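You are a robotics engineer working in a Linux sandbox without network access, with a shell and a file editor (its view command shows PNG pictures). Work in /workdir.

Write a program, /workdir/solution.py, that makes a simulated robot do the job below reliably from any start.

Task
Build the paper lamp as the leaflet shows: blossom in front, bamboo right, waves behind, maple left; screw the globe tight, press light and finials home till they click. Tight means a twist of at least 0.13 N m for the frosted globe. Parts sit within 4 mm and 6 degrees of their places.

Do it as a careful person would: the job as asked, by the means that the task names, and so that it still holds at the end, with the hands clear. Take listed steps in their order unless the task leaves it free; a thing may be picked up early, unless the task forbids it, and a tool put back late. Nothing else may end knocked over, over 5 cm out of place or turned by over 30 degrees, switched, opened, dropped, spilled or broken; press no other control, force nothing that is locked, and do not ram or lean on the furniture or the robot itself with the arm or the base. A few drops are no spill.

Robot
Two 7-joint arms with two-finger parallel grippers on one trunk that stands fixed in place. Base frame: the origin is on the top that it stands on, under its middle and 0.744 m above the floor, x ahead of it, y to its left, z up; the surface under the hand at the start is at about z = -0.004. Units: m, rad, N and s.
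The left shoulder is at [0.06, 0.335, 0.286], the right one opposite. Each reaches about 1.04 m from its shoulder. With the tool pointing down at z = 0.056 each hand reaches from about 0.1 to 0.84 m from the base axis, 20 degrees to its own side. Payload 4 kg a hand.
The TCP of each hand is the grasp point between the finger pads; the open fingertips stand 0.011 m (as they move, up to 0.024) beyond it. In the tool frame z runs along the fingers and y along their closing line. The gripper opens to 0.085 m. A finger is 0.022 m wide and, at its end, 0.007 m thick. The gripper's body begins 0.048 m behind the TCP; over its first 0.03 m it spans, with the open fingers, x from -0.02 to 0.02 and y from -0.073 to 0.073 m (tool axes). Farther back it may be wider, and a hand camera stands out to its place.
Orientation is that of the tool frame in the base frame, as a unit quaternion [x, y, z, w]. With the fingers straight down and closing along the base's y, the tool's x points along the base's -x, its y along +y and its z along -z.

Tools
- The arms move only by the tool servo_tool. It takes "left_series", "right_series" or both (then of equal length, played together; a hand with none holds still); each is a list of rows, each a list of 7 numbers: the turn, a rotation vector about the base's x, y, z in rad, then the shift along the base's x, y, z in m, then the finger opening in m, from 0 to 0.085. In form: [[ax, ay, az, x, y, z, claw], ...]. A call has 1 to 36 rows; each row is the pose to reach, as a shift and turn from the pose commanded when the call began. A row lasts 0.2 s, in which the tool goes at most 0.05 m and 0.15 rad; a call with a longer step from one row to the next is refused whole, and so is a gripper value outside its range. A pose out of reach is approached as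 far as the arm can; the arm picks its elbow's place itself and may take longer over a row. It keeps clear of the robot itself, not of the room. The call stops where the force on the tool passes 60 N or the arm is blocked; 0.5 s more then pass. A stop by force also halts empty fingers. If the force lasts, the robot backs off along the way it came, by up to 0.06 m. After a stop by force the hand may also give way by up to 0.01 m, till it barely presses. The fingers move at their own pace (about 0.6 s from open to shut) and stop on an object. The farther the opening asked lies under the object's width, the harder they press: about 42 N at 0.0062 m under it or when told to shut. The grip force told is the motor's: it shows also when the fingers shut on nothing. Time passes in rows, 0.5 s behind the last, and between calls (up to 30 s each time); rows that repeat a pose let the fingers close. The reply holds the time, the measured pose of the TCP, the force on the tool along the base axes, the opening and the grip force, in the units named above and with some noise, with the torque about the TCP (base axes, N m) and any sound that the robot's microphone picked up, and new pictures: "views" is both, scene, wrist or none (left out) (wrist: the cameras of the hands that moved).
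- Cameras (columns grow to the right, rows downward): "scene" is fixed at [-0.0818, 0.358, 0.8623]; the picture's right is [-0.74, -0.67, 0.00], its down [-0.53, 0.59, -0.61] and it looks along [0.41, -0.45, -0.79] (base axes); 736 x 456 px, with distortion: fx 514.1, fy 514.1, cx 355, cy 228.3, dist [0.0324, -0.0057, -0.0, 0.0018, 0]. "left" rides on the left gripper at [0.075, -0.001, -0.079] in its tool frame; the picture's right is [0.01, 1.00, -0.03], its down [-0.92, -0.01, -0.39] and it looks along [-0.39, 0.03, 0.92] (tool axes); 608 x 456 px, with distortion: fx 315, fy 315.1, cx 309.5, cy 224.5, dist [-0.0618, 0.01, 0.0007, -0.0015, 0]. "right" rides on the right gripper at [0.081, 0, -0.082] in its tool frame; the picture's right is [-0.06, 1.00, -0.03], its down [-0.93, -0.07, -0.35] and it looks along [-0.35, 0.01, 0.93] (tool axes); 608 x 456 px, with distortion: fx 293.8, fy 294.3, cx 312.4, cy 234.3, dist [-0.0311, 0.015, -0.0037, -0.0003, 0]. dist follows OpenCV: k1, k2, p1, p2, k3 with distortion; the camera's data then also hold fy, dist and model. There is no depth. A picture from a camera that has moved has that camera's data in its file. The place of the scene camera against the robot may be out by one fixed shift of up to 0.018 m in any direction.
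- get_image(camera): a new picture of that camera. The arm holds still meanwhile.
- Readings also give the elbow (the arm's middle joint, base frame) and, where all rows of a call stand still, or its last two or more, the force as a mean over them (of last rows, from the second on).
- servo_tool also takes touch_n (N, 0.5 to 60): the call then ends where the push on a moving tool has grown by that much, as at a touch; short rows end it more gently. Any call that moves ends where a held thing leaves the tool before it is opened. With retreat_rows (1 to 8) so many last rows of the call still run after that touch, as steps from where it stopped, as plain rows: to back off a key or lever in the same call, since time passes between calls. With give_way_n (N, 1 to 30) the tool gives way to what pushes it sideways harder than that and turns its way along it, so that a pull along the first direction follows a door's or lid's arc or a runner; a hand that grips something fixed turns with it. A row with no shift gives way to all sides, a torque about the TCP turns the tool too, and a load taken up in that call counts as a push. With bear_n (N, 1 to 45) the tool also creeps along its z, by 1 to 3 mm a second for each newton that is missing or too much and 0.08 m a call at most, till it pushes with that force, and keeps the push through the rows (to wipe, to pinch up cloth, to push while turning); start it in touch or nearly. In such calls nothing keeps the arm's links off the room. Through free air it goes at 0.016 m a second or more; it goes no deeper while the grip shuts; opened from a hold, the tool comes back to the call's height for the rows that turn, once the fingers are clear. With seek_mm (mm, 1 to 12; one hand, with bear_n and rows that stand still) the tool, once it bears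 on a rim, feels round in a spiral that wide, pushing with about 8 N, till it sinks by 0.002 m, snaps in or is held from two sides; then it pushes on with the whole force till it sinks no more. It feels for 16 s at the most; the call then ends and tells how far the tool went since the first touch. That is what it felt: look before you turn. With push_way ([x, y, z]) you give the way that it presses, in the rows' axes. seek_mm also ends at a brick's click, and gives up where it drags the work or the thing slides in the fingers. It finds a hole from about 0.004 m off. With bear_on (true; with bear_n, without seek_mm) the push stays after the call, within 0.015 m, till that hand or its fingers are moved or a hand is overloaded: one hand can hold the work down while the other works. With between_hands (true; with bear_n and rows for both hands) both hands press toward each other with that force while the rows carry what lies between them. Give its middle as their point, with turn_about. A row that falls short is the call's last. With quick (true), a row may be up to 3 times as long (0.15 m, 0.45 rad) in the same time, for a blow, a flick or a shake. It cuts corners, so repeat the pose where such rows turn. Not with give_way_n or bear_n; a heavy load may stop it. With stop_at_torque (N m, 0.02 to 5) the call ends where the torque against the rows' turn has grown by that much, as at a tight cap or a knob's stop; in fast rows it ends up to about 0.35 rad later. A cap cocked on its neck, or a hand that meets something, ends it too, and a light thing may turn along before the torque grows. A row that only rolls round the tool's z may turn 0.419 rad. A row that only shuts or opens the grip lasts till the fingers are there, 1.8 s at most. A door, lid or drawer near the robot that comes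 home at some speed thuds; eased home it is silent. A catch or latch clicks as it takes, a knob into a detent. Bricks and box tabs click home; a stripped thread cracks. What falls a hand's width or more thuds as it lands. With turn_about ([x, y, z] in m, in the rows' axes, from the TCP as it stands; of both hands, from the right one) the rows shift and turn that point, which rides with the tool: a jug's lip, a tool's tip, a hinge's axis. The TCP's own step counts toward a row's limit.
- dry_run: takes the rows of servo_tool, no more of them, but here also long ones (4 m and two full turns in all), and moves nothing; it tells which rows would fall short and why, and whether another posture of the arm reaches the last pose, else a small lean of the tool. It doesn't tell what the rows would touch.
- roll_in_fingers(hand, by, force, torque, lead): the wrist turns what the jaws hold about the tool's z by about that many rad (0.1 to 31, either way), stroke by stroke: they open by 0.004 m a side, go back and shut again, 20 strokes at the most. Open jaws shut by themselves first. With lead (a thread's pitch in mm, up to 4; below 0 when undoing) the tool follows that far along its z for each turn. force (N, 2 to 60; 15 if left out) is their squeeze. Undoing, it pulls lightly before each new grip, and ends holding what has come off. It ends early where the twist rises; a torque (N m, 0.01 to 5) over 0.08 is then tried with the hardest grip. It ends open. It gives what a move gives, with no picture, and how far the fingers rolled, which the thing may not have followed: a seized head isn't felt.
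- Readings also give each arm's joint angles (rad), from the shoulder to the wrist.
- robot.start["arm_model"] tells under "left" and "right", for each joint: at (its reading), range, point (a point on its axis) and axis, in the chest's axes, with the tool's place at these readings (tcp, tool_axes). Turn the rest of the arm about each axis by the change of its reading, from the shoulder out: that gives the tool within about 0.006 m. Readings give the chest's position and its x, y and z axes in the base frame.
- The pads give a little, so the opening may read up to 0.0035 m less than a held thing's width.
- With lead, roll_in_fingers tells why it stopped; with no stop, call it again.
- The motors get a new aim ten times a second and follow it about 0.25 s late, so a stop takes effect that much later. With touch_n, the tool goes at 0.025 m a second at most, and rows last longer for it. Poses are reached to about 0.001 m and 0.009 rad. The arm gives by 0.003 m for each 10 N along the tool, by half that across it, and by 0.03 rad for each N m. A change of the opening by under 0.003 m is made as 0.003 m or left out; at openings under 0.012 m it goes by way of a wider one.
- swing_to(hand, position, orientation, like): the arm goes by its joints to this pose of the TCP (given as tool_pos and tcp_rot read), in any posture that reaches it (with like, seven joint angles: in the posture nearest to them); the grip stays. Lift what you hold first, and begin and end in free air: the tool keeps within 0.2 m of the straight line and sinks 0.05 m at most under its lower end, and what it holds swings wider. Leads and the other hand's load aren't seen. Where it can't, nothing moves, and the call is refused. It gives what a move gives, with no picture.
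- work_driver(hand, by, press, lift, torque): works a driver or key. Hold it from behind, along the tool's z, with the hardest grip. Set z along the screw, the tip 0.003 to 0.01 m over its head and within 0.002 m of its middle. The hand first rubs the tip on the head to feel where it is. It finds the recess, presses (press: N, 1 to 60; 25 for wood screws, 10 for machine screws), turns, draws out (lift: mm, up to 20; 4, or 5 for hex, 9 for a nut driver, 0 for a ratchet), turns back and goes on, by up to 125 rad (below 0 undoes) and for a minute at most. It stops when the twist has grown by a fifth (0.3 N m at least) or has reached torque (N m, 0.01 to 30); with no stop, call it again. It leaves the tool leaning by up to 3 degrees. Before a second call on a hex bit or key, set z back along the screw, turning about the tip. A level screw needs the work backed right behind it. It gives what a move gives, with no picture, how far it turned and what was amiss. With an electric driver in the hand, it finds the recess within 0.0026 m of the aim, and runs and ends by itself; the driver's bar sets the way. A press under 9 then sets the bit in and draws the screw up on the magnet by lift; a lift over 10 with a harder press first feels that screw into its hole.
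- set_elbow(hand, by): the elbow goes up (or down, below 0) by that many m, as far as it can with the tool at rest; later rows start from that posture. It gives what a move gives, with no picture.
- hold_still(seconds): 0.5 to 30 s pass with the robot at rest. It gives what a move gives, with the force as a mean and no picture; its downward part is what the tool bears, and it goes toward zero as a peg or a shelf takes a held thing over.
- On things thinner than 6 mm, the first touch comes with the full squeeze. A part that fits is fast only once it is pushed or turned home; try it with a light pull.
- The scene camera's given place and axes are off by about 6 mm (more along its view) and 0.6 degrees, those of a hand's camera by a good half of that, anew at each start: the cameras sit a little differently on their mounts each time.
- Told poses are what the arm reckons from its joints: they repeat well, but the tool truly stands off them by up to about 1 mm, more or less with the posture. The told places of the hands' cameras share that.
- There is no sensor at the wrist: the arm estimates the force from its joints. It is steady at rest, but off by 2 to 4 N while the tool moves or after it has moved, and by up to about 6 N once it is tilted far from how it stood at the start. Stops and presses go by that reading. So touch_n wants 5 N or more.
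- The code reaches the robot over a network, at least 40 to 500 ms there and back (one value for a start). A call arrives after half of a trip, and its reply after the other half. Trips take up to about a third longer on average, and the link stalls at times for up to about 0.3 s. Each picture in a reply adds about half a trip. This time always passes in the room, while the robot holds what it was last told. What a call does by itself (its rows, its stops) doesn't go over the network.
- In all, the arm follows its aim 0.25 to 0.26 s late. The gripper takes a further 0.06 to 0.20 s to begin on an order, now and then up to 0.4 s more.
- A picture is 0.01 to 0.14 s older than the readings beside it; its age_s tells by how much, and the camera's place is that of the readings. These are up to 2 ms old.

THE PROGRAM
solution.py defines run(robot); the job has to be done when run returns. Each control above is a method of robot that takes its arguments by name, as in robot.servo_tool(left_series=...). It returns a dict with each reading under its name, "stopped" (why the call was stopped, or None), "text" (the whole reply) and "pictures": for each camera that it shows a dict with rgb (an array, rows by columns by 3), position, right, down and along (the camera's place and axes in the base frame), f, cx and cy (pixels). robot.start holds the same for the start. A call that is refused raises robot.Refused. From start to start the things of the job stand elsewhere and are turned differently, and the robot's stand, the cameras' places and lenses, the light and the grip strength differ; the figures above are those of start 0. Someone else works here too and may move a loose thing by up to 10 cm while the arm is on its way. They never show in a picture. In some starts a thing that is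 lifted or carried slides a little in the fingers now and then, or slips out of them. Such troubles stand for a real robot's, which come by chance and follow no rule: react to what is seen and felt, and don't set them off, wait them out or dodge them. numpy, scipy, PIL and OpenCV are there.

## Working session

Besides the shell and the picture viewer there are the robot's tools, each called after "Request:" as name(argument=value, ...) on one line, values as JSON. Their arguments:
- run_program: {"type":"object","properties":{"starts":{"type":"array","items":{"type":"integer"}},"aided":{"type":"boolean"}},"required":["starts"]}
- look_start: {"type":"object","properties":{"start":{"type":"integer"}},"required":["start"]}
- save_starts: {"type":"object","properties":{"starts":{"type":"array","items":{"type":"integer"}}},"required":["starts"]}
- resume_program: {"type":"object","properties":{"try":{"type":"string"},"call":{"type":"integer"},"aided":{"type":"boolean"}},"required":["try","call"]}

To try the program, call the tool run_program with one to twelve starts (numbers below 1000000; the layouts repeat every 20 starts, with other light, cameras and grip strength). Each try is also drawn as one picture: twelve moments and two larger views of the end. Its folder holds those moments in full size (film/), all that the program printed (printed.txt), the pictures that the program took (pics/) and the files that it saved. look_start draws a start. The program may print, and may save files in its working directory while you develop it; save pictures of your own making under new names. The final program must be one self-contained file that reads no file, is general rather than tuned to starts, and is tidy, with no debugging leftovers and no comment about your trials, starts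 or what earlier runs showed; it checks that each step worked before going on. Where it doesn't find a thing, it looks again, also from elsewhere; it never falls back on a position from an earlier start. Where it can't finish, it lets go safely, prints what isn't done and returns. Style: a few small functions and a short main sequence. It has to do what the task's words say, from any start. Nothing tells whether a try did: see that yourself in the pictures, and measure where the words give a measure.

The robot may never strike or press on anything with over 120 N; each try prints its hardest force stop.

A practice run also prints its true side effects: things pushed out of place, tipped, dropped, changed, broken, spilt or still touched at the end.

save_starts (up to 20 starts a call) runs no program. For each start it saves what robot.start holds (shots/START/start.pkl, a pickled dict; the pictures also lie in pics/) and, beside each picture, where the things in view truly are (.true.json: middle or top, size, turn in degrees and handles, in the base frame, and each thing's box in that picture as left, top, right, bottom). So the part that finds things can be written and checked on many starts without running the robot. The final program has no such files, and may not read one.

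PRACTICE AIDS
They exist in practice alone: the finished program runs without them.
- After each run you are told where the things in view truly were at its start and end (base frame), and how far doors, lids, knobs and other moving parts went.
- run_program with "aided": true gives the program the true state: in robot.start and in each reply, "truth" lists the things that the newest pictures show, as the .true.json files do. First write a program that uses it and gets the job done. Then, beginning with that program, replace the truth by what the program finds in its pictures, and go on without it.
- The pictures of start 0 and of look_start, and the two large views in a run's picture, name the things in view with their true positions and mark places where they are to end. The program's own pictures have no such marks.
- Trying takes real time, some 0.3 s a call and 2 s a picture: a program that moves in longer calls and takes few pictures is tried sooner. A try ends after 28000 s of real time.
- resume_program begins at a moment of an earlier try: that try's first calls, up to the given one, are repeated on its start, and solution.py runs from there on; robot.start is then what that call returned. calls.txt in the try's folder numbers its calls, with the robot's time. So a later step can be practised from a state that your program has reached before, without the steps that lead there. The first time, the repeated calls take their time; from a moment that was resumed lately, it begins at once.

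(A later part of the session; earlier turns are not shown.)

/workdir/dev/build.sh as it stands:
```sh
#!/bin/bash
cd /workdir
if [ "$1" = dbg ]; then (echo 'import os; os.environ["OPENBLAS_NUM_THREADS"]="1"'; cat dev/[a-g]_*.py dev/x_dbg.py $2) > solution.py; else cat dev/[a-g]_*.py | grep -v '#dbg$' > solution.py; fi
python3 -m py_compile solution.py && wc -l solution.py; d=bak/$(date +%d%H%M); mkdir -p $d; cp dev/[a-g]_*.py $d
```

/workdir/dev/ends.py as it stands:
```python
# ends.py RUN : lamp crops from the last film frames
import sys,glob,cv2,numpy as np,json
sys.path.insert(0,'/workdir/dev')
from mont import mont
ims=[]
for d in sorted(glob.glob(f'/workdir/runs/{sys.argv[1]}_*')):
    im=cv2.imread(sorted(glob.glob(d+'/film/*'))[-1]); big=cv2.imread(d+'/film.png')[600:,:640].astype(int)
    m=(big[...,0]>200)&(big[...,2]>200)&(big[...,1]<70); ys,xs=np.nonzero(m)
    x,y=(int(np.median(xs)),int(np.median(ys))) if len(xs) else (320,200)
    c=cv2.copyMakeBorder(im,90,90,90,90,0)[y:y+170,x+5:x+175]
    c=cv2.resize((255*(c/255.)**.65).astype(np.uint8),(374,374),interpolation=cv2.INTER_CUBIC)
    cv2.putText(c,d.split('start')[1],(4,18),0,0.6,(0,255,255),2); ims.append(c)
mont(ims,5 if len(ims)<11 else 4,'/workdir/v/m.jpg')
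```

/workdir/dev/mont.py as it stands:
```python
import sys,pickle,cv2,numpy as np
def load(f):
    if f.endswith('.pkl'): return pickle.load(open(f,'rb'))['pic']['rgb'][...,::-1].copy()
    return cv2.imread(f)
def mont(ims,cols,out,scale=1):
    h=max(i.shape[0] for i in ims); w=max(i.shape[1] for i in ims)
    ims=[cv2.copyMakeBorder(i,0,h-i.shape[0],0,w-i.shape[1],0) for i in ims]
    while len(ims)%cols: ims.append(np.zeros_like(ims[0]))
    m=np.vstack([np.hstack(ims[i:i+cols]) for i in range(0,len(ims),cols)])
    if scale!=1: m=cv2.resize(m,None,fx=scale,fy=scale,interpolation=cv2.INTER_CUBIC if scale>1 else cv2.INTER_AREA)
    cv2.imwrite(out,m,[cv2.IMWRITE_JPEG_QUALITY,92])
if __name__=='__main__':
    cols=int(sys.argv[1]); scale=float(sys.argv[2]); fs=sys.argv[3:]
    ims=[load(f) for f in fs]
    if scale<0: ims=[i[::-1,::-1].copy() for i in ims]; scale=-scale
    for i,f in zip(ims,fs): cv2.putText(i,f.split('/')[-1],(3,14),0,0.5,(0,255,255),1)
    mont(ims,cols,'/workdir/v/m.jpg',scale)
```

Request:
run_program(starts=[760,762,765,766,769,775], aided=true)

```text
start 760: the program ran to its end; ended at 1227 s after 626 calls; force stops 0; side effects: none; picture: runs/042_start760/film.png
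truly, at the start (base frame, m): lamp base middle [0.282, -0.053, 0.011], turned -92.0 degrees; grooved post middle [0.406, 0.184, 0.087], turned 103.0 degrees; grooved post middle [0.418, 0.131, 0.087], turned 103.0 degrees; grooved post middle [0.334, 0.167, 0.087], turned 103.0 degrees; grooved post middle [0.323, 0.102, 0.087], turned 121.0 degrees; lacquered slat middle [0.317, -0.378, 0.018], turned 101.0 degrees; blossom panel middle [0.438, -0.355, 0.052], turned -79.0 degrees; lacquered slat middle [0.294, -0.257, 0.018], turned 101.0 degrees; bamboo panel middle [0.414, -0.234, 0.052], turned 101.0 degrees; lacquered slat middle [0.358, -0.386, 0.018], turned 97.0 degrees; wave panel middle [0.521, -0.339, 0.052], turned -79.0 degrees; lacquered slat middle [0.347, -0.247, 0.018], turned -79.0 degrees; maple panel middle [0.497, -0.218, 0.052], turned 101.0 degrees; top frame middle [0.349, 0.272, 0.025], turned 103.0 degrees; battery light middle [0.265, 0.221, 0.03], turned 90.0 degrees; frosted globe middle [0.252, 0.272, 0.028], turned 166.0 degrees
truly, at the end (base frame, m): lamp base middle [0.282, -0.053, 0.011], turned -92.0 degrees; grooved post middle [0.231, -0.101, 0.091], turned 178.0 degrees; grooved post middle [0.235, -0.002, 0.091], turned -2.0 degrees; grooved post middle [0.33, -0.105, 0.091], turned 88.0 degrees; grooved post middle [0.334, -0.006, 0.091], turned -92.0 degrees; lacquered slat middle [0.233, -0.052, 0.042], turned -92.0 degrees; blossom panel middle [0.233, -0.051, 0.108], turned -92.0 degrees; lacquered slat middle [0.284, -0.004, 0.042], turned -2.0 degrees; bamboo panel middle [0.281, -0.103, 0.108], turned -2.0 degrees; lacquered slat middle [0.281, -0.103, 0.042], turned -2.0 degrees; wave panel middle [0.332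, -0.055, 0.108], turned -92.0 degrees; lacquered slat middle [0.332, -0.055, 0.042], turned -92.0 degrees; maple panel middle [0.284, -0.004, 0.108], turned -2.0 degrees; top frame middle [0.283, -0.053, 0.181], turned 87.0 degrees; frosted globe middle [0.282, -0.053, 0.078], turned 98.0 degrees; brass finial middle [0.235, -0.002, 0.178], turned 53.0 degrees

start 762: the program ran to its end; ended at 1528 s after 774 calls; force stops 0; side effects: none; picture: runs/042_start762/film.png
truly, at the start (base frame, m): lamp base middle [0.259, -0.101, 0.009], turned -83.0 degrees; grooved post middle [0.408, 0.069, 0.083], turned 88.0 degrees; grooved post middle [0.407, 0.017, 0.083], turned 88.0 degrees; grooved post middle [0.337, 0.071, 0.083], turned 88.0 degrees; grooved post middle [0.335, 0.019, 0.083], turned 88.0 degrees; lacquered slat middle [0.277, -0.381, 0.016], turned 96.0 degrees; blossom panel middle [0.379, -0.376, 0.049], turned -82.0 degrees; lacquered slat middle [0.228, -0.268, 0.016], turned 97.0 degrees; bamboo panel middle [0.363, -0.259, 0.049], turned -82.0 degrees; lacquered slat middle [0.313, -0.385, 0.016], turned 98.0 degrees; wave panel middle [0.46, -0.365, 0.049], turned -82.0 degrees; lacquered slat middle [0.269, -0.273, 0.016], turned 116.0 degrees; maple panel middle [0.442, -0.249, 0.049], turned 98.0 degrees; top frame middle [0.374, 0.165, 0.023], turned -90.0 degrees; battery light middle [0.263, 0.062, 0.018], turned 99.0 degrees; frosted globe middle [0.258, 0.171, 0.017], turned -131.0 degrees
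truly, at the end (base frame, m): lamp base middle [0.258, -0.101, 0.009], turned -83.0 degrees; grooved post middle [0.217, -0.154, 0.087], turned 7.0 degrees; grooved post middle [0.205, -0.059, 0.087], turned -173.0 degrees; grooved post middle [0.312, -0.142, 0.087], turned 7.0 degrees; grooved post middle [0.299, -0.047, 0.087], turned -83.0 degrees; lacquered slat middle [0.211, -0.107, 0.039], turned -83.0 degrees; blossom panel middle [0.211, -0.107, 0.102], turned -83.0 degrees; lacquered slat middle [0.305, -0.095, 0.039], turned -82.0 degrees; bamboo panel middle [0.264, -0.148, 0.102], turned -173.0 degrees; wave panel middle [0.305, -0.095, 0.102], turned -82.0 degrees; lacquered slat middle [0.264, -0.148, 0.039], turned 7.0 degrees; maple panel middle [0.252, -0.053, 0.102], turned 7.0 degrees; top frame middle [0.258, -0.101, 0.173], turned -83.0 degrees; brass finial middle [0.204, -0.059, 0.17], turned 1.0 degrees; brass finial middle [0.217, -0.154, 0.17], turned -145.0 degrees; brass finial middle [0.312, -0.142, 0.17], turned -149.0 degrees

start 765: the program ran to its end; ended at 1258 s after 646 calls; force stops 0; side effects: none; picture: runs/042_start765/film.png
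truly, at the start (base frame, m): lamp base middle [0.344, -0.097, 0.01], turned -88.0 degrees; grooved post middle [0.44, 0.127, 0.087], turned 100.0 degrees; grooved post middle [0.421, 0.071, 0.087], turned 85.0 degrees; grooved post middle [0.367, 0.114, 0.087], turned 100.0 degrees; grooved post middle [0.376, 0.06, 0.087], turned -169.0 degrees; lacquered slat middle [0.335, -0.405, 0.017], turned 105.0 degrees; blossom panel middle [0.455, -0.372, 0.052], turned -75.0 degrees; lacquered slat middle [0.302, -0.286, 0.017], turned 105.0 degrees; bamboo panel middle [0.535, -0.35, 0.052], turned 105.0 degrees; lacquered slat middle [0.369, -0.397, 0.017], turned 98.0 degrees; wave panel middle [0.421, -0.253, 0.052], turned 105.0 degrees; lacquered slat middle [0.333, -0.271, 0.017], turned 100.0 degrees; maple panel middle [0.503, -0.231, 0.052], turned 105.0 degrees; top frame middle [0.385, 0.218, 0.024], turned -170.0 degrees; battery light middle [0.279, 0.218, 0.03], turned -43.0 degrees; frosted globe middle [0.319, 0.077, 0.018], turned 44.0 degrees
truly, at the end (base frame, m): lamp base middle [0.344, -0.097, 0.01], turned -88.0 degrees; grooved post middle [0.296, -0.148, 0.091], turned -88.0 degrees; grooved post middle [0.293, -0.048, 0.091], turned 1.0 degrees; grooved post middle [0.395, -0.145, 0.091], turned -178.0 degrees; grooved post middle [0.392, -0.046, 0.091], turned -179.0 degrees; lacquered slat middle [0.294, -0.098, 0.041], turned 92.0 degrees; blossom panel middle [0.294, -0.098, 0.108], turned -88.0 degrees; lacquered slat middle [0.343, -0.047, 0.041], turned 2.0 degrees; bamboo panel middle [0.346, -0.147, 0.108], turned 2.0 degrees; lacquered slat middle [0.346, -0.147, 0.041], turned 1.0 degrees; wave panel middle [0.394, -0.096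, 0.108], turned 92.0 degrees; lacquered slat middle [0.394, -0.096, 0.041], turned 92.0 degrees; maple panel middle [0.343, -0.047, 0.108], turned 2.0 degrees; top frame middle [0.344, -0.097, 0.182], turned -89.0 degrees; frosted globe middle [0.344, -0.097, 0.077], turned -119.0 degrees; brass finial middle [0.293, -0.049, 0.178], turned -24.0 degrees

start 766: the program ran to its end; ended at 1506 s after 747 calls; force stops 0; side effects: none; picture: runs/042_start766/film.png
truly, at the start (base frame, m): lamp base middle [0.286, 0.011, 0.01], turned -94.0 degrees; grooved post middle [0.493, 0.187, 0.087], turned 87.0 degrees; grooved post middle [0.49, 0.133, 0.087], turned 87.0 degrees; grooved post middle [0.418, 0.19, 0.087], turned 87.0 degrees; grooved post middle [0.416, 0.136, 0.087], turned 87.0 degrees; lacquered slat middle [0.251, -0.298, 0.017], turned 97.0 degrees; blossom panel middle [0.387, -0.277, 0.051], turned -86.0 degrees; lacquered slat middle [0.255, -0.163, 0.017], turned 94.0 degrees; bamboo panel middle [0.379, -0.154, 0.051], turned -86.0 degrees; lacquered slat middle [0.318, -0.282, 0.017], turned -86.0 degrees; wave panel middle [0.47, -0.272, 0.051], turned 94.0 degrees; lacquered slat middle [0.309, -0.159, 0.017], turned 94.0 degrees; maple panel middle [0.463, -0.149, 0.051], turned -86.0 degrees; top frame middle [0.458, 0.28, 0.024], turned -92.0 degrees; battery light middle [0.338, 0.325, 0.019], turned 58.0 degrees; frosted globe middle [0.33, 0.242, 0.018], turned -21.0 degrees
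truly, at the end (base frame, m): lamp base middle [0.286, 0.011, 0.01], turned -94.0 degrees; grooved post middle [0.233, -0.034, 0.091], turned 176.0 degrees; grooved post middle [0.241, 0.064, 0.091], turned -94.0 degrees; grooved post middle [0.332, -0.042, 0.091], turned 176.0 degrees; lacquered slat middle [0.283, -0.038, 0.041], turned -4.0 degrees; blossom panel middle [0.237, 0.015, 0.107], turned 86.0 degrees; lacquered slat middle [0.237, 0.015, 0.041], turned -94.0 degrees; bamboo panel middle [0.283, -0.038, 0.107], turned 176.0 degrees; lacquered slat middle [0.29, 0.06, 0.041], turned -5.0 degrees; wave panel middle [0.336, 0.007, 0.107], turned 86.0 degrees; maple panel middle [0.29, 0.061, 0.107], turned 176.0 degrees; top frame middle [0.286, 0.012, 0.181], turned 86.0 degrees; battery light middle [0.286, 0.011, 0.034], turned 67.0 degrees; frosted globe middle [0.286, 0.011, 0.077], turned 45.0 degrees; brass finial middle [0.339, 0.057, 0.177], turned -86.0 degrees; brass finial middle [0.241, 0.064, 0.177], turned -71.0 degrees

start 769: the program ran to its end; ended at 1323 s after 664 calls; force stops 0; side effects: none; picture: runs/042_start769/film.png
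truly, at the start (base frame, m): lamp base middle [0.256, -0.104, 0.005], turned -89.0 degrees; grooved post middle [0.447, 0.053, 0.077], turned 78.0 degrees; grooved post middle [0.437, 0.003, 0.077], turned 78.0 degrees; grooved post middle [0.378, 0.068, 0.077], turned 78.0 degrees; grooved post middle [0.368, 0.017, 0.077], turned 78.0 degrees; lacquered slat middle [0.177, -0.39, 0.011], turned 83.0 degrees; blossom panel middle [0.28, -0.406, 0.044], turned -98.0 degrees; lacquered slat middle [0.18, -0.274, 0.011], turned 82.0 degrees; bamboo panel middle [0.297, -0.29, 0.044], turned -98.0 degrees; lacquered slat middle [0.226, -0.402, 0.011], turned 83.0 degrees; wave panel middle [0.358, -0.417, 0.044], turned 82.0 degrees; lacquered slat middle [0.232, -0.281, 0.011], turned 82.0 degrees; maple panel middle [0.375, -0.301, 0.044], turned 82.0 degrees; top frame middle [0.423, 0.148, 0.018], turned 74.0 degrees; battery light middle [0.334, 0.171, 0.023], turned -126.0 degrees; frosted globe middle [0.289, 0.151, 0.012], turned 113.0 degrees
truly, at the end (base frame, m): lamp base middle [0.256, -0.104, 0.005], turned -89.0 degrees; grooved post middle [0.209, -0.151, 0.081], turned 1.0 degrees; grooved post middle [0.208, -0.057, 0.081], turned -179.0 degrees; grooved post middle [0.303, -0.15, 0.081], turned 1.0 degrees; grooved post middle [0.302, -0.056, 0.081], turned 91.0 degrees; blossom panel middle [0.208, -0.104, 0.096], turned 91.0 degrees; lacquered slat middle [0.256, -0.151, 0.034], turned -179.0 degrees; bamboo panel middle [0.256, -0.151, 0.096], turned 1.0 degrees; lacquered slat middle [0.255, -0.056, 0.034], turned -179.0 degrees; wave panel middle [0.303, -0.103, 0.096], turned 91.0 degrees; lacquered slat middle [0.208, -0.104, 0.034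], turned -89.0 degrees; maple panel middle [0.255, -0.057, 0.096], turned 0.0 degrees; top frame middle [0.255, -0.104, 0.166], turned 91.0 degrees; battery light middle [0.256, -0.104, 0.027], turned 11.0 degrees; frosted globe middle [0.256, -0.104, 0.068], turned 22.0 degrees; brass finial middle [0.208, -0.057, 0.163], turned -153.0 degrees

start 775: the program ran to its end; ended at 1607 s after 698 calls; force stops 0; side effects: none; picture: runs/042_start775/film.png
truly, at the start (base frame, m): lamp base middle [0.379, -0.113, 0.006], turned 77.0 degrees; grooved post middle [0.468, 0.108, 0.081], turned -83.0 degrees; grooved post middle [0.476, 0.055, 0.081], turned 98.0 degrees; grooved post middle [0.397, 0.097, 0.081], turned 98.0 degrees; grooved post middle [0.404, 0.045, 0.081], turned 98.0 degrees; lacquered slat middle [0.303, -0.436, 0.013], turned 97.0 degrees; blossom panel middle [0.422, -0.422, 0.046], turned -83.0 degrees; lacquered slat middle [0.304, -0.32, 0.013], turned 103.0 degrees; bamboo panel middle [0.504, -0.412, 0.046], turned -83.0 degrees; lacquered slat middle [0.342, -0.428, 0.013], turned 95.0 degrees; wave panel middle [0.409, -0.303, 0.046], turned -83.0 degrees; lacquered slat middle [0.342, -0.311, 0.013], turned 97.0 degrees; maple panel middle [0.491, -0.293, 0.046], turned -83.0 degrees; top frame middle [0.418, 0.198, 0.02], turned 98.0 degrees; battery light middle [0.308, 0.199, 0.015], turned -98.0 degrees; frosted globe middle [0.275, 0.099, 0.014], turned 129.0 degrees
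truly, at the end (base frame, m): lamp base middle [0.378, -0.113, 0.006], turned 77.0 degrees; grooved post middle [0.321, -0.149, 0.085], turned 167.0 degrees; grooved post middle [0.342, -0.055, 0.085], turned 168.0 degrees; grooved post middle [0.436, -0.076, 0.085], turned -103.0 degrees; grooved post middle [0.415, -0.171, 0.085], turned -13.0 degrees; lacquered slat middle [0.332, -0.102, 0.036], turned 77.0 degrees; blossom panel middle [0.332, -0.102, 0.1], turned -103.0 degrees; lacquered slat middle [0.425, -0.123, 0.036], turned 77.0 degrees; bamboo panel middle [0.368, -0.16, 0.1], turned 167.0 degrees; lacquered slat middle [0.368, -0.16, 0.036], turned -13.0 degrees; wave panel middle [0.425, -0.124, 0.1], turned -103.0 degrees; lacquered slat middle [0.389, -0.066, 0.036], turned 167.0 degrees; maple panel middle [0.389, -0.065, 0.1], turned 167.0 degrees; top frame middle [0.378, -0.112, 0.172], turned -103.0 degrees; battery light middle [0.378, -0.113, 0.029], turned 31.0 degrees; frosted globe middle [0.378, -0.113, 0.071], turned 170.0 degrees
```

```bash
cd /workdir/dev; ./ov 042 | cut -c1-260; for d in ../runs/042_*; do echo $d; grep -h "Stopped\|While" $d/printed.txt; grep -h "PLAN panel\|load panel" $d/log.txt | cut -c1-120; done; python ends.py 042
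```

```text
760:  #33 REFUSED;
762:  #80 !slat was not where it had been; #143 ~panel caught on a post; #193 REFUSED;
765: 
766:  #38 REFUSED;#55 rival 0.446 0.447;
769:  #93 REFUSED;
775:  #40 ~globe did not go in;
../runs/042_start760
777 #98 PLAN panel [0.438 -0.354 0.053] 1.809 right [0.0 0.0 -1.0] 0.000 -> [0.233 -0.051 0.062]
806 #103   load panel [-0.001 0.000 0.500] err[0.310 0.699 0.191] tilt1
826 #105 PLAN panel [0.413 -0.234 0.053] 1.914 right [0.0 0.0 -1.0] 0.000 -> [0.281 -0.103 0.062]
850 #110   load panel [-0.500 0.000 0.500] err[0.7 0.0 0.8]
869 #112 PLAN panel [0.521 -0.339 0.053] 2.094 right [0.0 0.0 -1.0] 0.000 -> [0.332 -0.055 0.062]
901 #117   load panel [-0.499 0.000 0.501] err[0.5 -0.3 1.0]
921 #119 PLAN panel [0.496 -0.218 0.052] 2.170 right [0.0 0.0 -1.0] 0.000 -> [0.284 -0.003 0.062]
953 #124   load panel [-1.0 0.0 -0.0] err[-0.071 -0.177 0.142]
../runs/042_start762
1024 #124 PLAN panel [0.378 -0.376 0.051] 1.632 right [0.0 0.0 -1.0] 0.000 -> [0.210 -0.108 0.059]
1048 #129   load panel [1.0 0.0 -1.0] err[-0.5 1.0 1.2]
1066 #131 PLAN panel [0.361 -0.260 0.051] 1.597 right [0.0 0.0 -1.0] 0.000 -> [0.263 -0.149 0.059]
1089 #136   load panel [0.0 0.0 1.0] err[-0.4 -0.7 1.5]
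1108 #138 PLAN panel [0.457 -0.365 0.050] 1.887 right [0.0 0.0 -1.0] 0.000 -> [0.304 -0.095 0.059]
1132 #143   load panel [-0.500 0.000 0.001] err[-0.1 -0.8 1.5] tilt1
1142 #145   load panel [-0.500 0.000 0.003] err[-0.5 -0.6 1.4] tilt1
1160 #147 PLAN panel [0.440 -0.249 0.050] 1.945 right [0.0 0.0 -1.0] 0.000 -> [0.251 -0.055 0.059]
1183 #152   load panel [-0.500 0.000 0.003] err[-1.0 -0.4 0.9] tilt1
../runs/042_start765
826 #101 PLAN panel [0.455 -0.372 0.052] 1.882 right [0.0 0.0 -1.0] 0.000 -> [0.295 -0.098 0.062]
854 #106   load panel [0.000 0.000 -0.500] err[0.291 0.002 -0.358]
873 #108 PLAN panel [0.535 -0.351 0.052] 2.251 right [0.0 0.0 -1.0] 0.000 -> [0.345 -0.147 0.062]
897 #113   load panel [0.000 0.000 0.000] err[0.370 0.038 0.009]
916 #115 PLAN panel [0.421 -0.254 0.052] 2.006 right [0.0 0.0 -1.0] 0.000 -> [0.394 -0.096 0.062]
940 #120   load panel [0.0 0.0 1.0] err[0.1 -1.1 1.6]
958 #122 PLAN panel [0.503 -0.231 0.052] 2.271 right [0.0 0.0 -1.0] 0.000 -> [0.343 -0.048 0.062]
982 #127   load panel [0.000 0.000 0.000] err[-0.285 0.355 0.275]
../runs/042_start766
1030 #118 PLAN panel [0.387 -0.277 0.052] 1.636 right [0.0 0.0 -1.0] 0.000 -> [0.236 0.014 0.061]
1058 #123   load panel [0.000 0.000 0.000] err[0.6 0.3 1.1]
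1077 #125 PLAN panel [0.379 -0.155 0.052] 1.762 right [0.0 0.0 -1.0] 0.000 -> [0.283 -0.038 0.061]
1101 #130   load panel [0.000 0.000 0.000] err[0.6 -0.0 1.1] tilt1
1123 #132 PLAN panel [0.470 -0.272 0.052] 2.078 right [0.0 0.0 -1.0] 0.000 -> [0.336 0.008 0.061]
1154 #137   load panel [0.0 0.0 1.0] err[0.7 0.4 0.7]
1174 #139 PLAN panel [0.463 -0.149 0.052] 2.027 right [0.0 0.0 -1.0] 0.000 -> [0.291 0.061 0.061]
1205 #144   load panel [-0.000 0.000 -0.500] err[0.428 0.592 0.626]
../runs/042_start769
919 #112 PLAN panel [0.280 -0.406 0.044] 3.485 right [0.3 0.0 -1.0] 0.000 -> [0.208 -0.104 0.053]
950 #117   load panel [-0.1 0.0 1.6] err[0.3 -0.2 1.7]
970 #119 PLAN panel [0.297 -0.290 0.044] 2.409 right [0.1 0.0 -1.0] 0.000 -> [0.256 -0.150 0.054]
992 #124   load panel [-0.430 0.000 0.561] err[-0.7 -0.5 0.2]
1011 #126 PLAN panel [0.357 -0.417 0.044] 1.693 right [0.0 0.0 -1.0] 0.000 -> [0.302 -0.103 0.054]
1038 #131   load panel [-0.500 0.000 0.001] err[-0.0 0.2 0.8]
1058 #133 PLAN panel [0.374 -0.301 0.044] 1.802 right [0.0 0.0 -1.0] 0.000 -> [0.255 -0.057 0.054]
1090 #138   load panel [-0.5 0.0 1.0] err[-0.5 -0.8 1.1]
../runs/042_start775
1058 #112 PLAN panel [0.423 -0.422 0.047] 1.806 right [0.0 0.0 -1.0] 0.000 -> [0.331 -0.102 0.056]
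1089 #117   load panel [-0.500 0.000 0.500] err[-0.0 -0.3 0.8]
1111 #119 PLAN panel [0.504 -0.412 0.047] 2.068 right [0.0 0.0 -1.0] 0.000 -> [0.368 -0.160 0.056]
1141 #124   load panel [-1.0 0.0 0.5] err[-0.164 0.279 0.362]
1168 #126 PLAN panel [0.409 -0.303 0.047] 1.751 right [0.0 0.0 -1.0] 0.000 -> [0.426 -0.123 0.056]
1206 #131   load panel [-0.500 0.000 -0.001] err[0.274 -0.206 0.442]
1229 #133 PLAN panel [0.492 -0.293 0.047] 2.163 right [0.0 0.0 -1.0] 0.000 -> [0.389 -0.066 0.056]
1267 #138   load panel [-0.500 0.000 0.500] err[-0.6 0.3 1.0]
```

View /workdir/v/m.jpg

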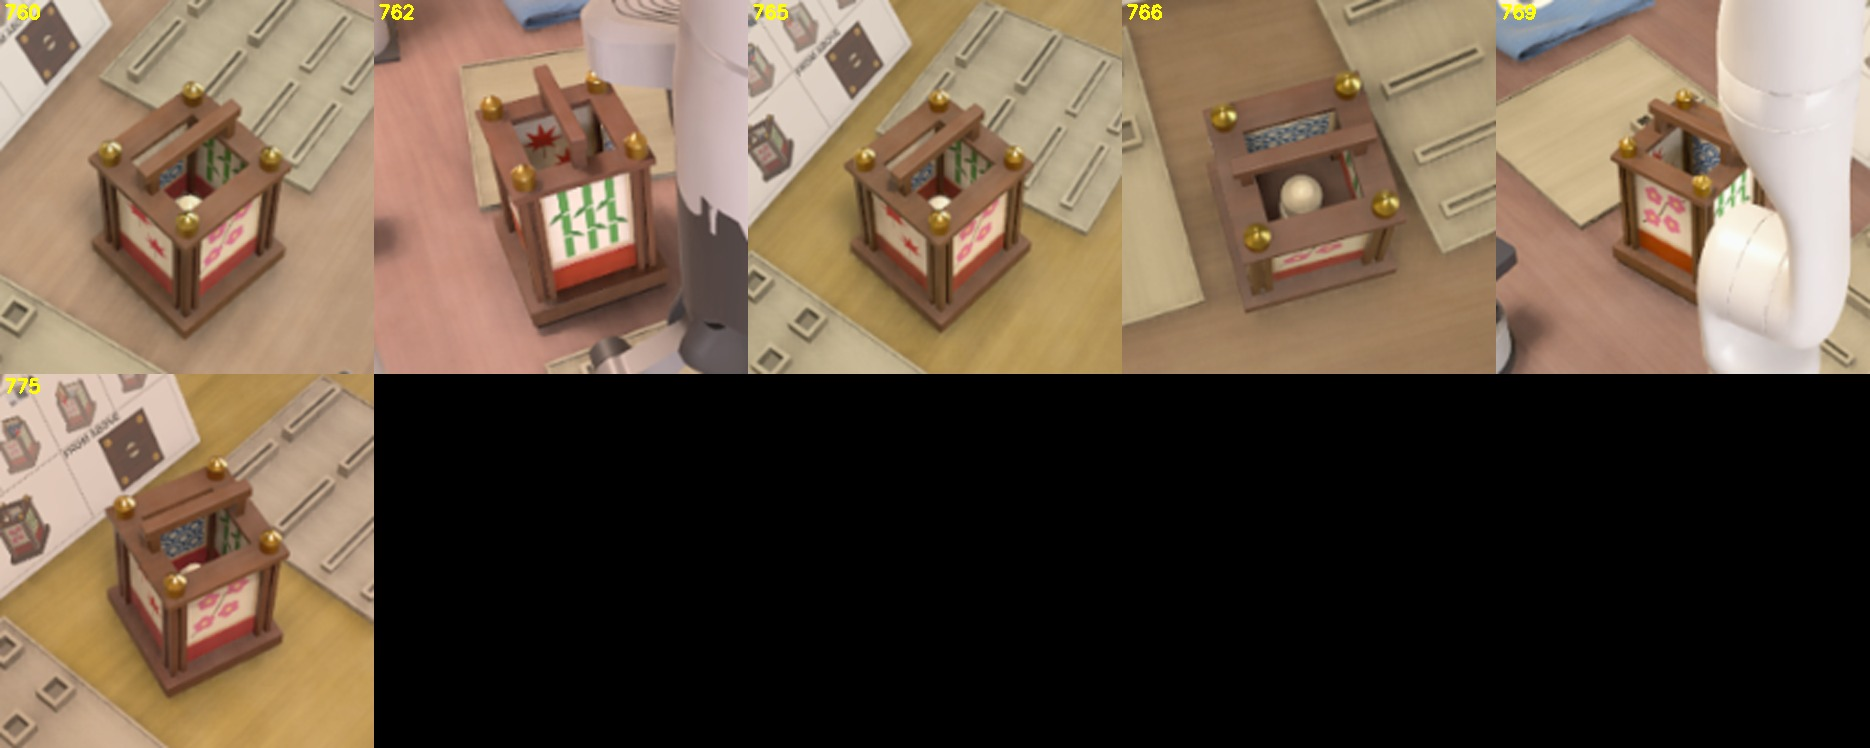

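```bash
cd /workdir/dev && ./build.sh && cp ../solution.py ../bak/final_candidate3.py && python -m py_compile ../solution.py && grep -n "dbg\|log(\"\|truth\|open(\|savez\|pickle" ../solution.py; python -m pyflakes ../solution.py 2>&1 | head
```

```text
1584 solution.py
python3.13: No module named pyflakes
```

Request:
run_program(starts=[1000,1001,1002,1003,1004,1005,1006,1007,1008,1009])

```text
start 1000: the program ran to its end; ended at 1295 s after 606 calls; force stops 0; side effects: none; picture: runs/043_start1000/film.png
truly, at the start (base frame, m): lamp base middle [0.282, -0.053, 0.011], turned -92.0 degrees; grooved post middle [0.407, 0.183, 0.087], turned 103.0 degrees; grooved post middle [0.419, 0.13, 0.087], turned 103.0 degrees; grooved post middle [0.334, 0.167, 0.087], turned 103.0 degrees; grooved post middle [0.323, 0.102, 0.087], turned 122.0 degrees; lacquered slat middle [0.317, -0.378, 0.018], turned 101.0 degrees; blossom panel middle [0.438, -0.355, 0.052], turned -79.0 degrees; lacquered slat middle [0.294, -0.257, 0.018], turned 101.0 degrees; bamboo panel middle [0.414, -0.234, 0.052], turned 101.0 degrees; lacquered slat middle [0.358, -0.386, 0.018], turned 97.0 degrees; wave panel middle [0.521, -0.339, 0.052], turned -79.0 degrees; lacquered slat middle [0.347, -0.247, 0.018], turned -79.0 degrees; maple panel middle [0.497, -0.218, 0.052], turned 101.0 degrees; top frame middle [0.345, 0.271, 0.025], turned 103.0 degrees; battery light middle [0.263, 0.221, 0.03], turned 90.0 degrees; frosted globe middle [0.25, 0.271, 0.028], turned 166.0 degrees
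truly, at the end (base frame, m): lamp base middle [0.281, -0.054, 0.011], turned -92.0 degrees; grooved post middle [0.23, -0.101, 0.091], turned -2.0 degrees; grooved post middle [0.234, -0.003, 0.091], turned 88.0 degrees; grooved post middle [0.329, -0.105, 0.091], turned 178.0 degrees; grooved post middle [0.333, -0.006, 0.091], turned 88.0 degrees; lacquered slat middle [0.232, -0.052, 0.042], turned -93.0 degrees; blossom panel middle [0.232, -0.052, 0.108], turned -93.0 degrees; lacquered slat middle [0.283, -0.004, 0.042], turned -2.0 degrees; bamboo panel middle [0.28, -0.103, 0.108], turned -3.0 degrees; lacquered slat middle [0.28, -0.103, 0.042], turned -2.0 degrees; wave panel middle [0.331, -0.056, 0.108], turned -92.0 degrees; lacquered slat middle [0.331, -0.056, 0.042], turned 88.0 degrees; maple panel middle [0.284, -0.004, 0.108], turned -2.0 degrees; top frame middle [0.281, -0.055, 0.181], turned -92.0 degrees; frosted globe middle [0.282, -0.054, 0.078], turned -33.0 degrees; brass finial middle [0.234, -0.003, 0.178], turned 50.0 degrees

start 1001: the program ran to its end; ended at 1406 s after 727 calls; force stops 0; side effects: none; picture: runs/043_start1001/film.png
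truly, at the start (base frame, m): lamp base middle [0.283, 0.028, 0.007], turned -93.0 degrees; grooved post middle [0.425, 0.226, 0.08], turned 97.0 degrees; grooved post middle [0.431, 0.174, 0.08], turned 97.0 degrees; grooved post middle [0.354, 0.217, 0.08], turned 97.0 degrees; grooved post middle [0.361, 0.165, 0.08], turned 97.0 degrees; lacquered slat middle [0.343, -0.287, 0.014], turned 112.0 degrees; blossom panel middle [0.453, -0.243, 0.047], turned -68.0 degrees; lacquered slat middle [0.299, -0.178, 0.014], turned 112.0 degrees; bamboo panel middle [0.41, -0.134, 0.047], turned -68.0 degrees; lacquered slat middle [0.406, -0.263, 0.014], turned 108.0 degrees; wave panel middle [0.528, -0.213, 0.047], turned -68.0 degrees; lacquered slat middle [0.348, -0.158, 0.014], turned 112.0 degrees; maple panel middle [0.484, -0.104, 0.047], turned -68.0 degrees; top frame middle [0.376, 0.315, 0.021], turned 96.0 degrees; battery light middle [0.269, 0.342, 0.026], turned -47.0 degrees; frosted globe middle [0.273, 0.2, 0.015], turned -69.0 degrees
truly, at the end (base frame, m): lamp base middle [0.283, 0.03, 0.007], turned -93.0 degrees; grooved post middle [0.233, -0.014, 0.084], turned -3.0 degrees; grooved post middle [0.238, 0.081, 0.084], turned 86.0 degrees; grooved post middle [0.328, -0.02, 0.084], turned -3.0 degrees; grooved post middle [0.333, 0.075, 0.084], turned 86.0 degrees; lacquered slat middle [0.28, -0.017, 0.037], turned -3.0 degrees; blossom panel middle [0.236, 0.033, 0.1], turned -93.0 degrees; lacquered slat middle [0.235, 0.033, 0.037], turned -93.0 degrees; bamboo panel middle [0.281, -0.017, 0.1], turned 177.0 degrees; lacquered slat middle [0.286, 0.078, 0.037], turned 176.0 degrees; wave panel middle [0.33, 0.028, 0.1], turned -93.0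 degrees; lacquered slat middle [0.33, 0.027, 0.037], turned -93.0 degrees; maple panel middle [0.285, 0.078, 0.1], turned -3.0 degrees; top frame middle [0.283, 0.031, 0.17], turned 86.0 degrees; battery light middle [0.283, 0.03, 0.03], turned -69.0 degrees; frosted globe middle [0.283, 0.03, 0.071], turned 144.0 degrees

start 1002: the program ran to its end; ended at 1685 s after 757 calls; force stops 0; side effects: none; picture: runs/043_start1002/film.png
truly, at the start (base frame, m): lamp base middle [0.259, -0.101, 0.009], turned -83.0 degrees; grooved post middle [0.408, 0.069, 0.083], turned 88.0 degrees; grooved post middle [0.407, 0.017, 0.083], turned 88.0 degrees; grooved post middle [0.337, 0.071, 0.083], turned 88.0 degrees; grooved post middle [0.335, 0.019, 0.083], turned 88.0 degrees; lacquered slat middle [0.277, -0.381, 0.016], turned 96.0 degrees; blossom panel middle [0.379, -0.376, 0.049], turned -82.0 degrees; lacquered slat middle [0.228, -0.268, 0.016], turned 97.0 degrees; bamboo panel middle [0.363, -0.259, 0.049], turned -82.0 degrees; lacquered slat middle [0.313, -0.385, 0.016], turned 98.0 degrees; wave panel middle [0.46, -0.365, 0.049], turned -82.0 degrees; lacquered slat middle [0.269, -0.273, 0.016], turned 116.0 degrees; maple panel middle [0.442, -0.249, 0.049], turned 98.0 degrees; top frame middle [0.374, 0.165, 0.023], turned -90.0 degrees; battery light middle [0.263, 0.062, 0.018], turned 100.0 degrees; frosted globe middle [0.258, 0.171, 0.017], turned -130.0 degrees
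truly, at the end (base frame, m): lamp base middle [0.257, -0.102, 0.009], turned -83.0 degrees; grooved post middle [0.215, -0.155, 0.087], turned -173.0 degrees; grooved post middle [0.204, -0.06, 0.087], turned 7.0 degrees; grooved post middle [0.31, -0.144, 0.087], turned -173.0 degrees; grooved post middle [0.298, -0.049, 0.087], turned -83.0 degrees; blossom panel middle [0.21, -0.107, 0.102], turned -83.0 degrees; lacquered slat middle [0.21, -0.107, 0.039], turned 97.0 degrees; bamboo panel middle [0.263, -0.149, 0.102], turned -173.0 degrees; lacquered slat middle [0.252, -0.055, 0.039], turned -173.0 degrees; wave panel middle [0.304, -0.096, 0.102], turned -83.0 degrees; lacquered slat middle [0.263, -0.149, 0.039], turned 7.0 degrees; maple panel middle [0.252, -0.054, 0.102], turned 7.0 degrees; top frame middle [0.257, -0.102, 0.173], turned -83.0 degrees; frosted globe middle [0.257, -0.102, 0.074], turned -13.0 degrees; brass finial middle [0.204, -0.06, 0.17], turned -43.0 degrees; brass finial middle [0.215, -0.155, 0.17], turned -149.0 degrees

start 1003: the program ran to its end; ended at 1397 s after 685 calls; force stops 0; side effects: none; picture: runs/043_start1003/film.png
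truly, at the start (base frame, m): lamp base middle [0.331, -0.07, 0.016], turned -89.0 degrees; grooved post middle [0.512, 0.11, 0.097], turned 87.0 degrees; grooved post middle [0.509, 0.052, 0.097], turned 87.0 degrees; grooved post middle [0.432, 0.114, 0.097], turned 87.0 degrees; grooved post middle [0.43, 0.056, 0.097], turned 87.0 degrees; lacquered slat middle [0.243, -0.379, 0.023], turned 89.0 degrees; blossom panel middle [0.392, -0.379, 0.059], turned -93.0 degrees; lacquered slat middle [0.267, -0.242, 0.023], turned 87.0 degrees; bamboo panel middle [0.399, -0.248, 0.059], turned -93.0 degrees; lacquered slat middle [0.307, -0.389, 0.023], turned 87.0 degrees; wave panel middle [0.482, -0.384, 0.059], turned -93.0 degrees; lacquered slat middle [0.312, -0.246, 0.023], turned 89.0 degrees; maple panel middle [0.488, -0.253, 0.059], turned -93.0 degrees; top frame middle [0.478, 0.223, 0.03], turned 87.0 degrees; battery light middle [0.369, 0.245, 0.025], turned -60.0 degrees; frosted globe middle [0.353, 0.14, 0.024], turned 77.0 degrees
truly, at the end (base frame, m): lamp base middle [0.331, -0.07, 0.016], turned -89.0 degrees; grooved post middle [0.28, -0.124, 0.101], turned -179.0 degrees; grooved post middle [0.277, -0.018, 0.101], turned -89.0 degrees; grooved post middle [0.385, -0.122, 0.101], turned -179.0 degrees; grooved post middle [0.383, -0.016, 0.101], turned -89.0 degrees; lacquered slat middle [0.33, -0.017, 0.048], turned -179.0 degrees; blossom panel middle [0.279, -0.071, 0.119], turned -89.0 degrees; bamboo panel middle [0.332, -0.123, 0.119], turned -179.0 degrees; lacquered slat middle [0.333, -0.123, 0.048], turned 1.0 degrees; wave panel middle [0.384, -0.069, 0.119], turned -89.0 degrees; lacquered slat middle [0.279, -0.071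, 0.048], turned 91.0 degrees; maple panel middle [0.331, -0.017, 0.119], turned -179.0 degrees; top frame middle [0.332, -0.071, 0.198], turned 91.0 degrees; battery light middle [0.331, -0.07, 0.04], turned 93.0 degrees; frosted globe middle [0.331, -0.07, 0.087], turned 144.0 degrees; brass finial middle [0.277, -0.018, 0.194], turned -1.0 degrees

start 1004: the program ran to its end; ended at 1331 s after 664 calls; force stops 0; side effects: none; picture: runs/043_start1004/film.png
truly, at the start (base frame, m): lamp base middle [0.227, -0.058, 0.012], turned 4.0 degrees; grooved post middle [0.411, 0.139, 0.092], turned 95.0 degrees; grooved post middle [0.415, 0.082, 0.092], turned 95.0 degrees; grooved post middle [0.333, 0.132, 0.092], turned 95.0 degrees; grooved post middle [0.338, 0.075, 0.092], turned 95.0 degrees; lacquered slat middle [0.208, -0.35, 0.019], turned 94.0 degrees; blossom panel middle [0.337, -0.34, 0.055], turned -86.0 degrees; lacquered slat middle [0.198, -0.222, 0.019], turned 94.0 degrees; bamboo panel middle [0.329, -0.212, 0.055], turned 94.0 degrees; lacquered slat middle [0.243, -0.338, 0.019], turned 93.0 degrees; wave panel middle [0.425, -0.333, 0.055], turned -86.0 degrees; lacquered slat middle [0.255, -0.217, 0.019], turned 94.0 degrees; maple panel middle [0.416, -0.205, 0.055], turned -86.0 degrees; top frame middle [0.361, 0.239, 0.026], turned 95.0 degrees; battery light middle [0.261, 0.246, 0.032], turned -72.0 degrees; frosted globe middle [0.257, 0.098, 0.02], turned -134.0 degrees
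truly, at the end (base frame, m): lamp base middle [0.226, -0.058, 0.012], turned 4.0 degrees; grooved post middle [0.178, -0.113, 0.096], turned 4.0 degrees; grooved post middle [0.171, -0.009, 0.096], turned -86.0 degrees; grooved post middle [0.282, -0.107, 0.096], turned 4.0 degrees; grooved post middle [0.275, -0.003, 0.096], turned 94.0 degrees; lacquered slat middle [0.223, -0.006, 0.044], turned -176.0 degrees; blossom panel middle [0.175, -0.061, 0.113], turned -86.0 degrees; bamboo panel middle [0.229, -0.11, 0.113], turned 4.0 degrees; lacquered slat middle [0.175, -0.061, 0.044], turned -86.0 degrees; wave panel middle [0.279, -0.055, 0.113], turned 94.0 degrees; lacquered slat middle [0.23, -0.11, 0.044], turned 4.0 degrees; maple panel middle [0.223, -0.006, 0.113], turned 3.0 degrees; top frame middle [0.226, -0.058, 0.19], turned 94.0 degrees; battery light middle [0.226, -0.058, 0.036], turned -47.0 degrees; frosted globe middle [0.226, -0.058, 0.081], turned 39.0 degrees; brass finial middle [0.178, -0.113, 0.186], turned 40.0 degrees

start 1005: the program ran to its end; ended at 1593 s after 679 calls; force stops 0; side effects: none; picture: runs/043_start1005/film.png
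truly, at the start (base frame, m): lamp base middle [0.344, -0.097, 0.01], turned -88.0 degrees; grooved post middle [0.44, 0.127, 0.087], turned 100.0 degrees; grooved post middle [0.421, 0.071, 0.087], turned 85.0 degrees; grooved post middle [0.367, 0.114, 0.087], turned 100.0 degrees; grooved post middle [0.376, 0.06, 0.087], turned -169.0 degrees; lacquered slat middle [0.335, -0.405, 0.017], turned 105.0 degrees; blossom panel middle [0.455, -0.372, 0.052], turned -75.0 degrees; lacquered slat middle [0.302, -0.286, 0.017], turned 105.0 degrees; bamboo panel middle [0.535, -0.35, 0.052], turned 105.0 degrees; lacquered slat middle [0.369, -0.397, 0.017], turned 98.0 degrees; wave panel middle [0.421, -0.253, 0.052], turned 105.0 degrees; lacquered slat middle [0.333, -0.271, 0.017], turned 100.0 degrees; maple panel middle [0.503, -0.231, 0.052], turned 105.0 degrees; top frame middle [0.385, 0.218, 0.024], turned -170.0 degrees; battery light middle [0.279, 0.218, 0.03], turned -43.0 degrees; frosted globe middle [0.319, 0.077, 0.018], turned 44.0 degrees
truly, at the end (base frame, m): lamp base middle [0.344, -0.097, 0.01], turned -88.0 degrees; grooved post middle [0.296, -0.148, 0.091], turned -178.0 degrees; grooved post middle [0.293, -0.048, 0.091], turned 2.0 degrees; grooved post middle [0.395, -0.145, 0.091], turned 1.0 degrees; grooved post middle [0.392, -0.046, 0.091], turned 2.0 degrees; lacquered slat middle [0.346, -0.146, 0.041], turned -179.0 degrees; blossom panel middle [0.295, -0.098, 0.108], turned -88.0 degrees; lacquered slat middle [0.343, -0.047, 0.041], turned 1.0 degrees; bamboo panel middle [0.346, -0.146, 0.108], turned 1.0 degrees; lacquered slat middle [0.295, -0.098, 0.041], turned 92.0 degrees; wave panel middle [0.394, -0.095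, 0.108], turned 92.0 degrees; maple panel middle [0.343, -0.047, 0.108], turned 2.0 degrees; top frame middle [0.344, -0.097, 0.182], turned 92.0 degrees; battery light middle [0.344, -0.097, 0.034], turned 149.0 degrees; frosted globe middle [0.344, -0.097, 0.078], turned 164.0 degrees; brass finial middle [0.296, -0.148, 0.178], turned -24.0 degrees

start 1006: the program ran to its end; ended at 1549 s after 769 calls; force stops 0; side effects: none; picture: runs/043_start1006/film.png
truly, at the start (base frame, m): lamp base middle [0.286, 0.011, 0.01], turned -94.0 degrees; grooved post middle [0.493, 0.187, 0.087], turned 87.0 degrees; grooved post middle [0.49, 0.133, 0.087], turned 87.0 degrees; grooved post middle [0.418, 0.19, 0.087], turned 87.0 degrees; grooved post middle [0.416, 0.136, 0.087], turned 87.0 degrees; lacquered slat middle [0.251, -0.298, 0.017], turned 97.0 degrees; blossom panel middle [0.387, -0.277, 0.051], turned -86.0 degrees; lacquered slat middle [0.255, -0.163, 0.017], turned 94.0 degrees; bamboo panel middle [0.379, -0.154, 0.051], turned -86.0 degrees; lacquered slat middle [0.318, -0.282, 0.017], turned -86.0 degrees; wave panel middle [0.47, -0.272, 0.051], turned 94.0 degrees; lacquered slat middle [0.309, -0.159, 0.017], turned 94.0 degrees; maple panel middle [0.463, -0.149, 0.051], turned -86.0 degrees; top frame middle [0.458, 0.28, 0.024], turned -92.0 degrees; battery light middle [0.338, 0.325, 0.019], turned 58.0 degrees; frosted globe middle [0.33, 0.242, 0.018], turned -21.0 degrees
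truly, at the end (base frame, m): lamp base middle [0.285, 0.012, 0.01], turned -94.0 degrees; grooved post middle [0.233, -0.034, 0.091], turned 176.0 degrees; grooved post middle [0.24, 0.065, 0.091], turned 86.0 degrees; grooved post middle [0.331, -0.041, 0.091], turned 176.0 degrees; grooved post middle [0.339, 0.058, 0.091], turned 176.0 degrees; lacquered slat middle [0.282, -0.037, 0.041], turned 176.0 degrees; blossom panel middle [0.236, 0.016, 0.107], turned -94.0 degrees; lacquered slat middle [0.236, 0.016, 0.041], turned 86.0 degrees; bamboo panel middle [0.282, -0.037, 0.107], turned 175.0 degrees; lacquered slat middle [0.289, 0.061, 0.041], turned -4.0 degrees; wave panel middle [0.335, 0.008, 0.107], turned 86.0 degrees; maple panel middle [0.29, 0.061, 0.107], turned 175.0 degrees; top frame middle [0.286, 0.012, 0.181], turned 86.0 degrees; battery light middle [0.285, 0.012, 0.034], turned 93.0 degrees; frosted globe middle [0.285, 0.012, 0.077], turned -139.0 degrees; brass finial middle [0.339, 0.058, 0.177], turned -90.0 degrees

start 1007: the program ran to its end; ended at 1632 s after 780 calls; force stops 0; side effects: none; picture: runs/043_start1007/film.png
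truly, at the start (base frame, m): lamp base middle [0.237, -0.143, 0.009], turned -76.0 degrees; grooved post middle [0.374, 0.107, 0.081], turned 108.0 degrees; grooved post middle [0.392, 0.058, 0.081], turned 110.0 degrees; grooved post middle [0.308, 0.083, 0.081], turned 110.0 degrees; grooved post middle [0.326, 0.035, 0.081], turned 110.0 degrees; lacquered slat middle [0.341, -0.39, 0.016], turned 115.0 degrees; blossom panel middle [0.441, -0.359, 0.048], turned -66.0 degrees; lacquered slat middle [0.298, -0.276, 0.016], turned 127.0 degrees; bamboo panel middle [0.393, -0.254, 0.048], turned -66.0 degrees; lacquered slat middle [0.381, -0.386, 0.016], turned -66.0 degrees; wave panel middle [0.513, -0.326, 0.048], turned -66.0 degrees; lacquered slat middle [0.336, -0.262, 0.016], turned 116.0 degrees; maple panel middle [0.466, -0.221, 0.048], turned -66.0 degrees; top frame middle [0.308, 0.182, 0.022], turned 110.0 degrees; battery light middle [0.197, 0.176, 0.018], turned 14.0 degrees; frosted globe middle [0.233, 0.131, 0.025], turned 162.0 degrees
truly, at the end (base frame, m): lamp base middle [0.236, -0.142, 0.009], turned -77.0 degrees; grooved post middle [0.271, -0.086, 0.085], turned -167.0 degrees; grooved post middle [0.18, -0.108, 0.085], turned 103.0 degrees; grooved post middle [0.293, -0.177, 0.085], turned 13.0 degrees; grooved post middle [0.202, -0.199, 0.085], turned 13.0 degrees; lacquered slat middle [0.191, -0.153, 0.038], turned 103.0 degrees; blossom panel middle [0.191, -0.153, 0.1], turned 103.0 degrees; lacquered slat middle [0.248, -0.188, 0.038], turned 13.0 degrees; bamboo panel middle [0.247, -0.188, 0.1], turned -167.0 degrees; wave panel middle [0.282, -0.132, 0.1], turned -77.0 degrees; lacquered slat middle [0.226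, -0.097, 0.038], turned 13.0 degrees; maple panel middle [0.226, -0.097, 0.1], turned -167.0 degrees; top frame middle [0.236, -0.143, 0.17], turned 103.0 degrees; frosted globe middle [0.236, -0.143, 0.072], turned -140.0 degrees; brass finial middle [0.18, -0.108, 0.166], turned -114.0 degrees; brass finial middle [0.293, -0.177, 0.166], turned 101.0 degrees

start 1008: the program ran to its end; ended at 1404 s after 688 calls; force stops 0; side effects: none; picture: runs/043_start1008/film.png
truly, at the start (base frame, m): lamp base middle [0.326, -0.196, 0.006], turned -163.0 degrees; grooved post middle [0.491, -0.008, 0.078], turned 95.0 degrees; grooved post middle [0.496, -0.059, 0.078], turned 95.0 degrees; grooved post middle [0.421, -0.015, 0.078], turned 95.0 degrees; grooved post middle [0.426, -0.066, 0.078], turned 95.0 degrees; lacquered slat middle [0.238, -0.536, 0.013], turned 94.0 degrees; blossom panel middle [0.355, -0.527, 0.045], turned -86.0 degrees; lacquered slat middle [0.229, -0.42, 0.013], turned -86.0 degrees; bamboo panel middle [0.346, -0.411, 0.045], turned -86.0 degrees; lacquered slat middle [0.272, -0.524, 0.013], turned 90.0 degrees; wave panel middle [0.434, -0.521, 0.045], turned -86.0 degrees; lacquered slat middle [0.281, -0.416, 0.013], turned -86.0 degrees; maple panel middle [0.424, -0.406, 0.045], turned 94.0 degrees; top frame middle [0.446, 0.082, 0.019], turned 95.0 degrees; battery light middle [0.33, 0.113, 0.025], turned 157.0 degrees; frosted globe middle [0.379, -0.058, 0.014], turned 113.0 degrees
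truly, at the end (base frame, m): lamp base middle [0.325, -0.195, 0.006], turned -163.0 degrees; grooved post middle [0.266, -0.164, 0.082], turned 17.0 degrees; grooved post middle [0.294, -0.253, 0.082], turned 107.0 degrees; grooved post middle [0.356, -0.136, 0.082], turned 107.0 degrees; grooved post middle [0.383, -0.226, 0.082], turned -73.0 degrees; lacquered slat middle [0.37, -0.181, 0.035], turned 107.0 degrees; blossom panel middle [0.28, -0.208, 0.098], turned -73.0 degrees; lacquered slat middle [0.311, -0.15, 0.035], turned -163.0 degrees; bamboo panel middle [0.339, -0.239, 0.098], turned 17.0 degrees; lacquered slat middle [0.28, -0.209, 0.035], turned -73.0 degrees; wave panel middle [0.369, -0.181, 0.098], turned -73.0 degrees; maple panel middle [0.311, -0.15, 0.098], turned 17.0 degrees; top frame middle [0.324, -0.195, 0.167], turned 107.0 degrees; frosted globe middle [0.325, -0.195, 0.069], turned 5.0 degrees; brass finial middle [0.266, -0.164, 0.164], turned 20.0 degrees; brass finial middle [0.356, -0.136, 0.164], turned 15.0 degrees

start 1009: the program ran to its end; ended at 1484 s after 749 calls; force stops 0; side effects: none; picture: runs/043_start1009/film.png
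truly, at the start (base frame, m): lamp base middle [0.256, -0.104, 0.005], turned -89.0 degrees; grooved post middle [0.447, 0.053, 0.077], turned 78.0 degrees; grooved post middle [0.437, 0.003, 0.077], turned 78.0 degrees; grooved post middle [0.378, 0.068, 0.077], turned 78.0 degrees; grooved post middle [0.368, 0.017, 0.077], turned 78.0 degrees; lacquered slat middle [0.177, -0.39, 0.011], turned 83.0 degrees; blossom panel middle [0.28, -0.406, 0.044], turned -98.0 degrees; bamboo panel middle [0.297, -0.29, 0.044], turned -98.0 degrees; lacquered slat middle [0.226, -0.402, 0.011], turned 83.0 degrees; wave panel middle [0.358, -0.417, 0.044], turned 82.0 degrees; lacquered slat middle [0.232, -0.281, 0.011], turned 82.0 degrees; maple panel middle [0.375, -0.301, 0.044], turned 82.0 degrees; top frame middle [0.423, 0.148, 0.018], turned 74.0 degrees; battery light middle [0.334, 0.171, 0.023], turned -126.0 degrees; frosted globe middle [0.289, 0.151, 0.012], turned 113.0 degrees; brass finial middle [0.285, 0.229, 0.006], turned 107.0 degrees
truly, at the end (base frame, m): lamp base middle [0.256, -0.104, 0.005], turned -90.0 degrees; grooved post middle [0.209, -0.152, 0.081], turned 0.0 degrees; grooved post middle [0.208, -0.057, 0.081], turned -179.0 degrees; grooved post middle [0.303, -0.151, 0.081], turned 0.0 degrees; grooved post middle [0.302, -0.057, 0.081], turned 90.0 degrees; lacquered slat middle [0.303, -0.104, 0.034], turned -90.0 degrees; blossom panel middle [0.209, -0.104, 0.096], turned 90.0 degrees; lacquered slat middle [0.256, -0.151, 0.034], turned -180.0 degrees; bamboo panel middle [0.256, -0.151, 0.096], turned 0.0 degrees; lacquered slat middle [0.256, -0.057, 0.034], turned -180.0 degrees; wave panel middle [0.303, -0.104, 0.096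], turned 90.0 degrees; lacquered slat middle [0.209, -0.105, 0.034], turned 91.0 degrees; maple panel middle [0.256, -0.057, 0.096], turned 0.0 degrees; top frame middle [0.255, -0.104, 0.166], turned 91.0 degrees; battery light middle [0.256, -0.104, 0.027], turned -130.0 degrees; frosted globe middle [0.256, -0.104, 0.068], turned -122.0 degrees
```

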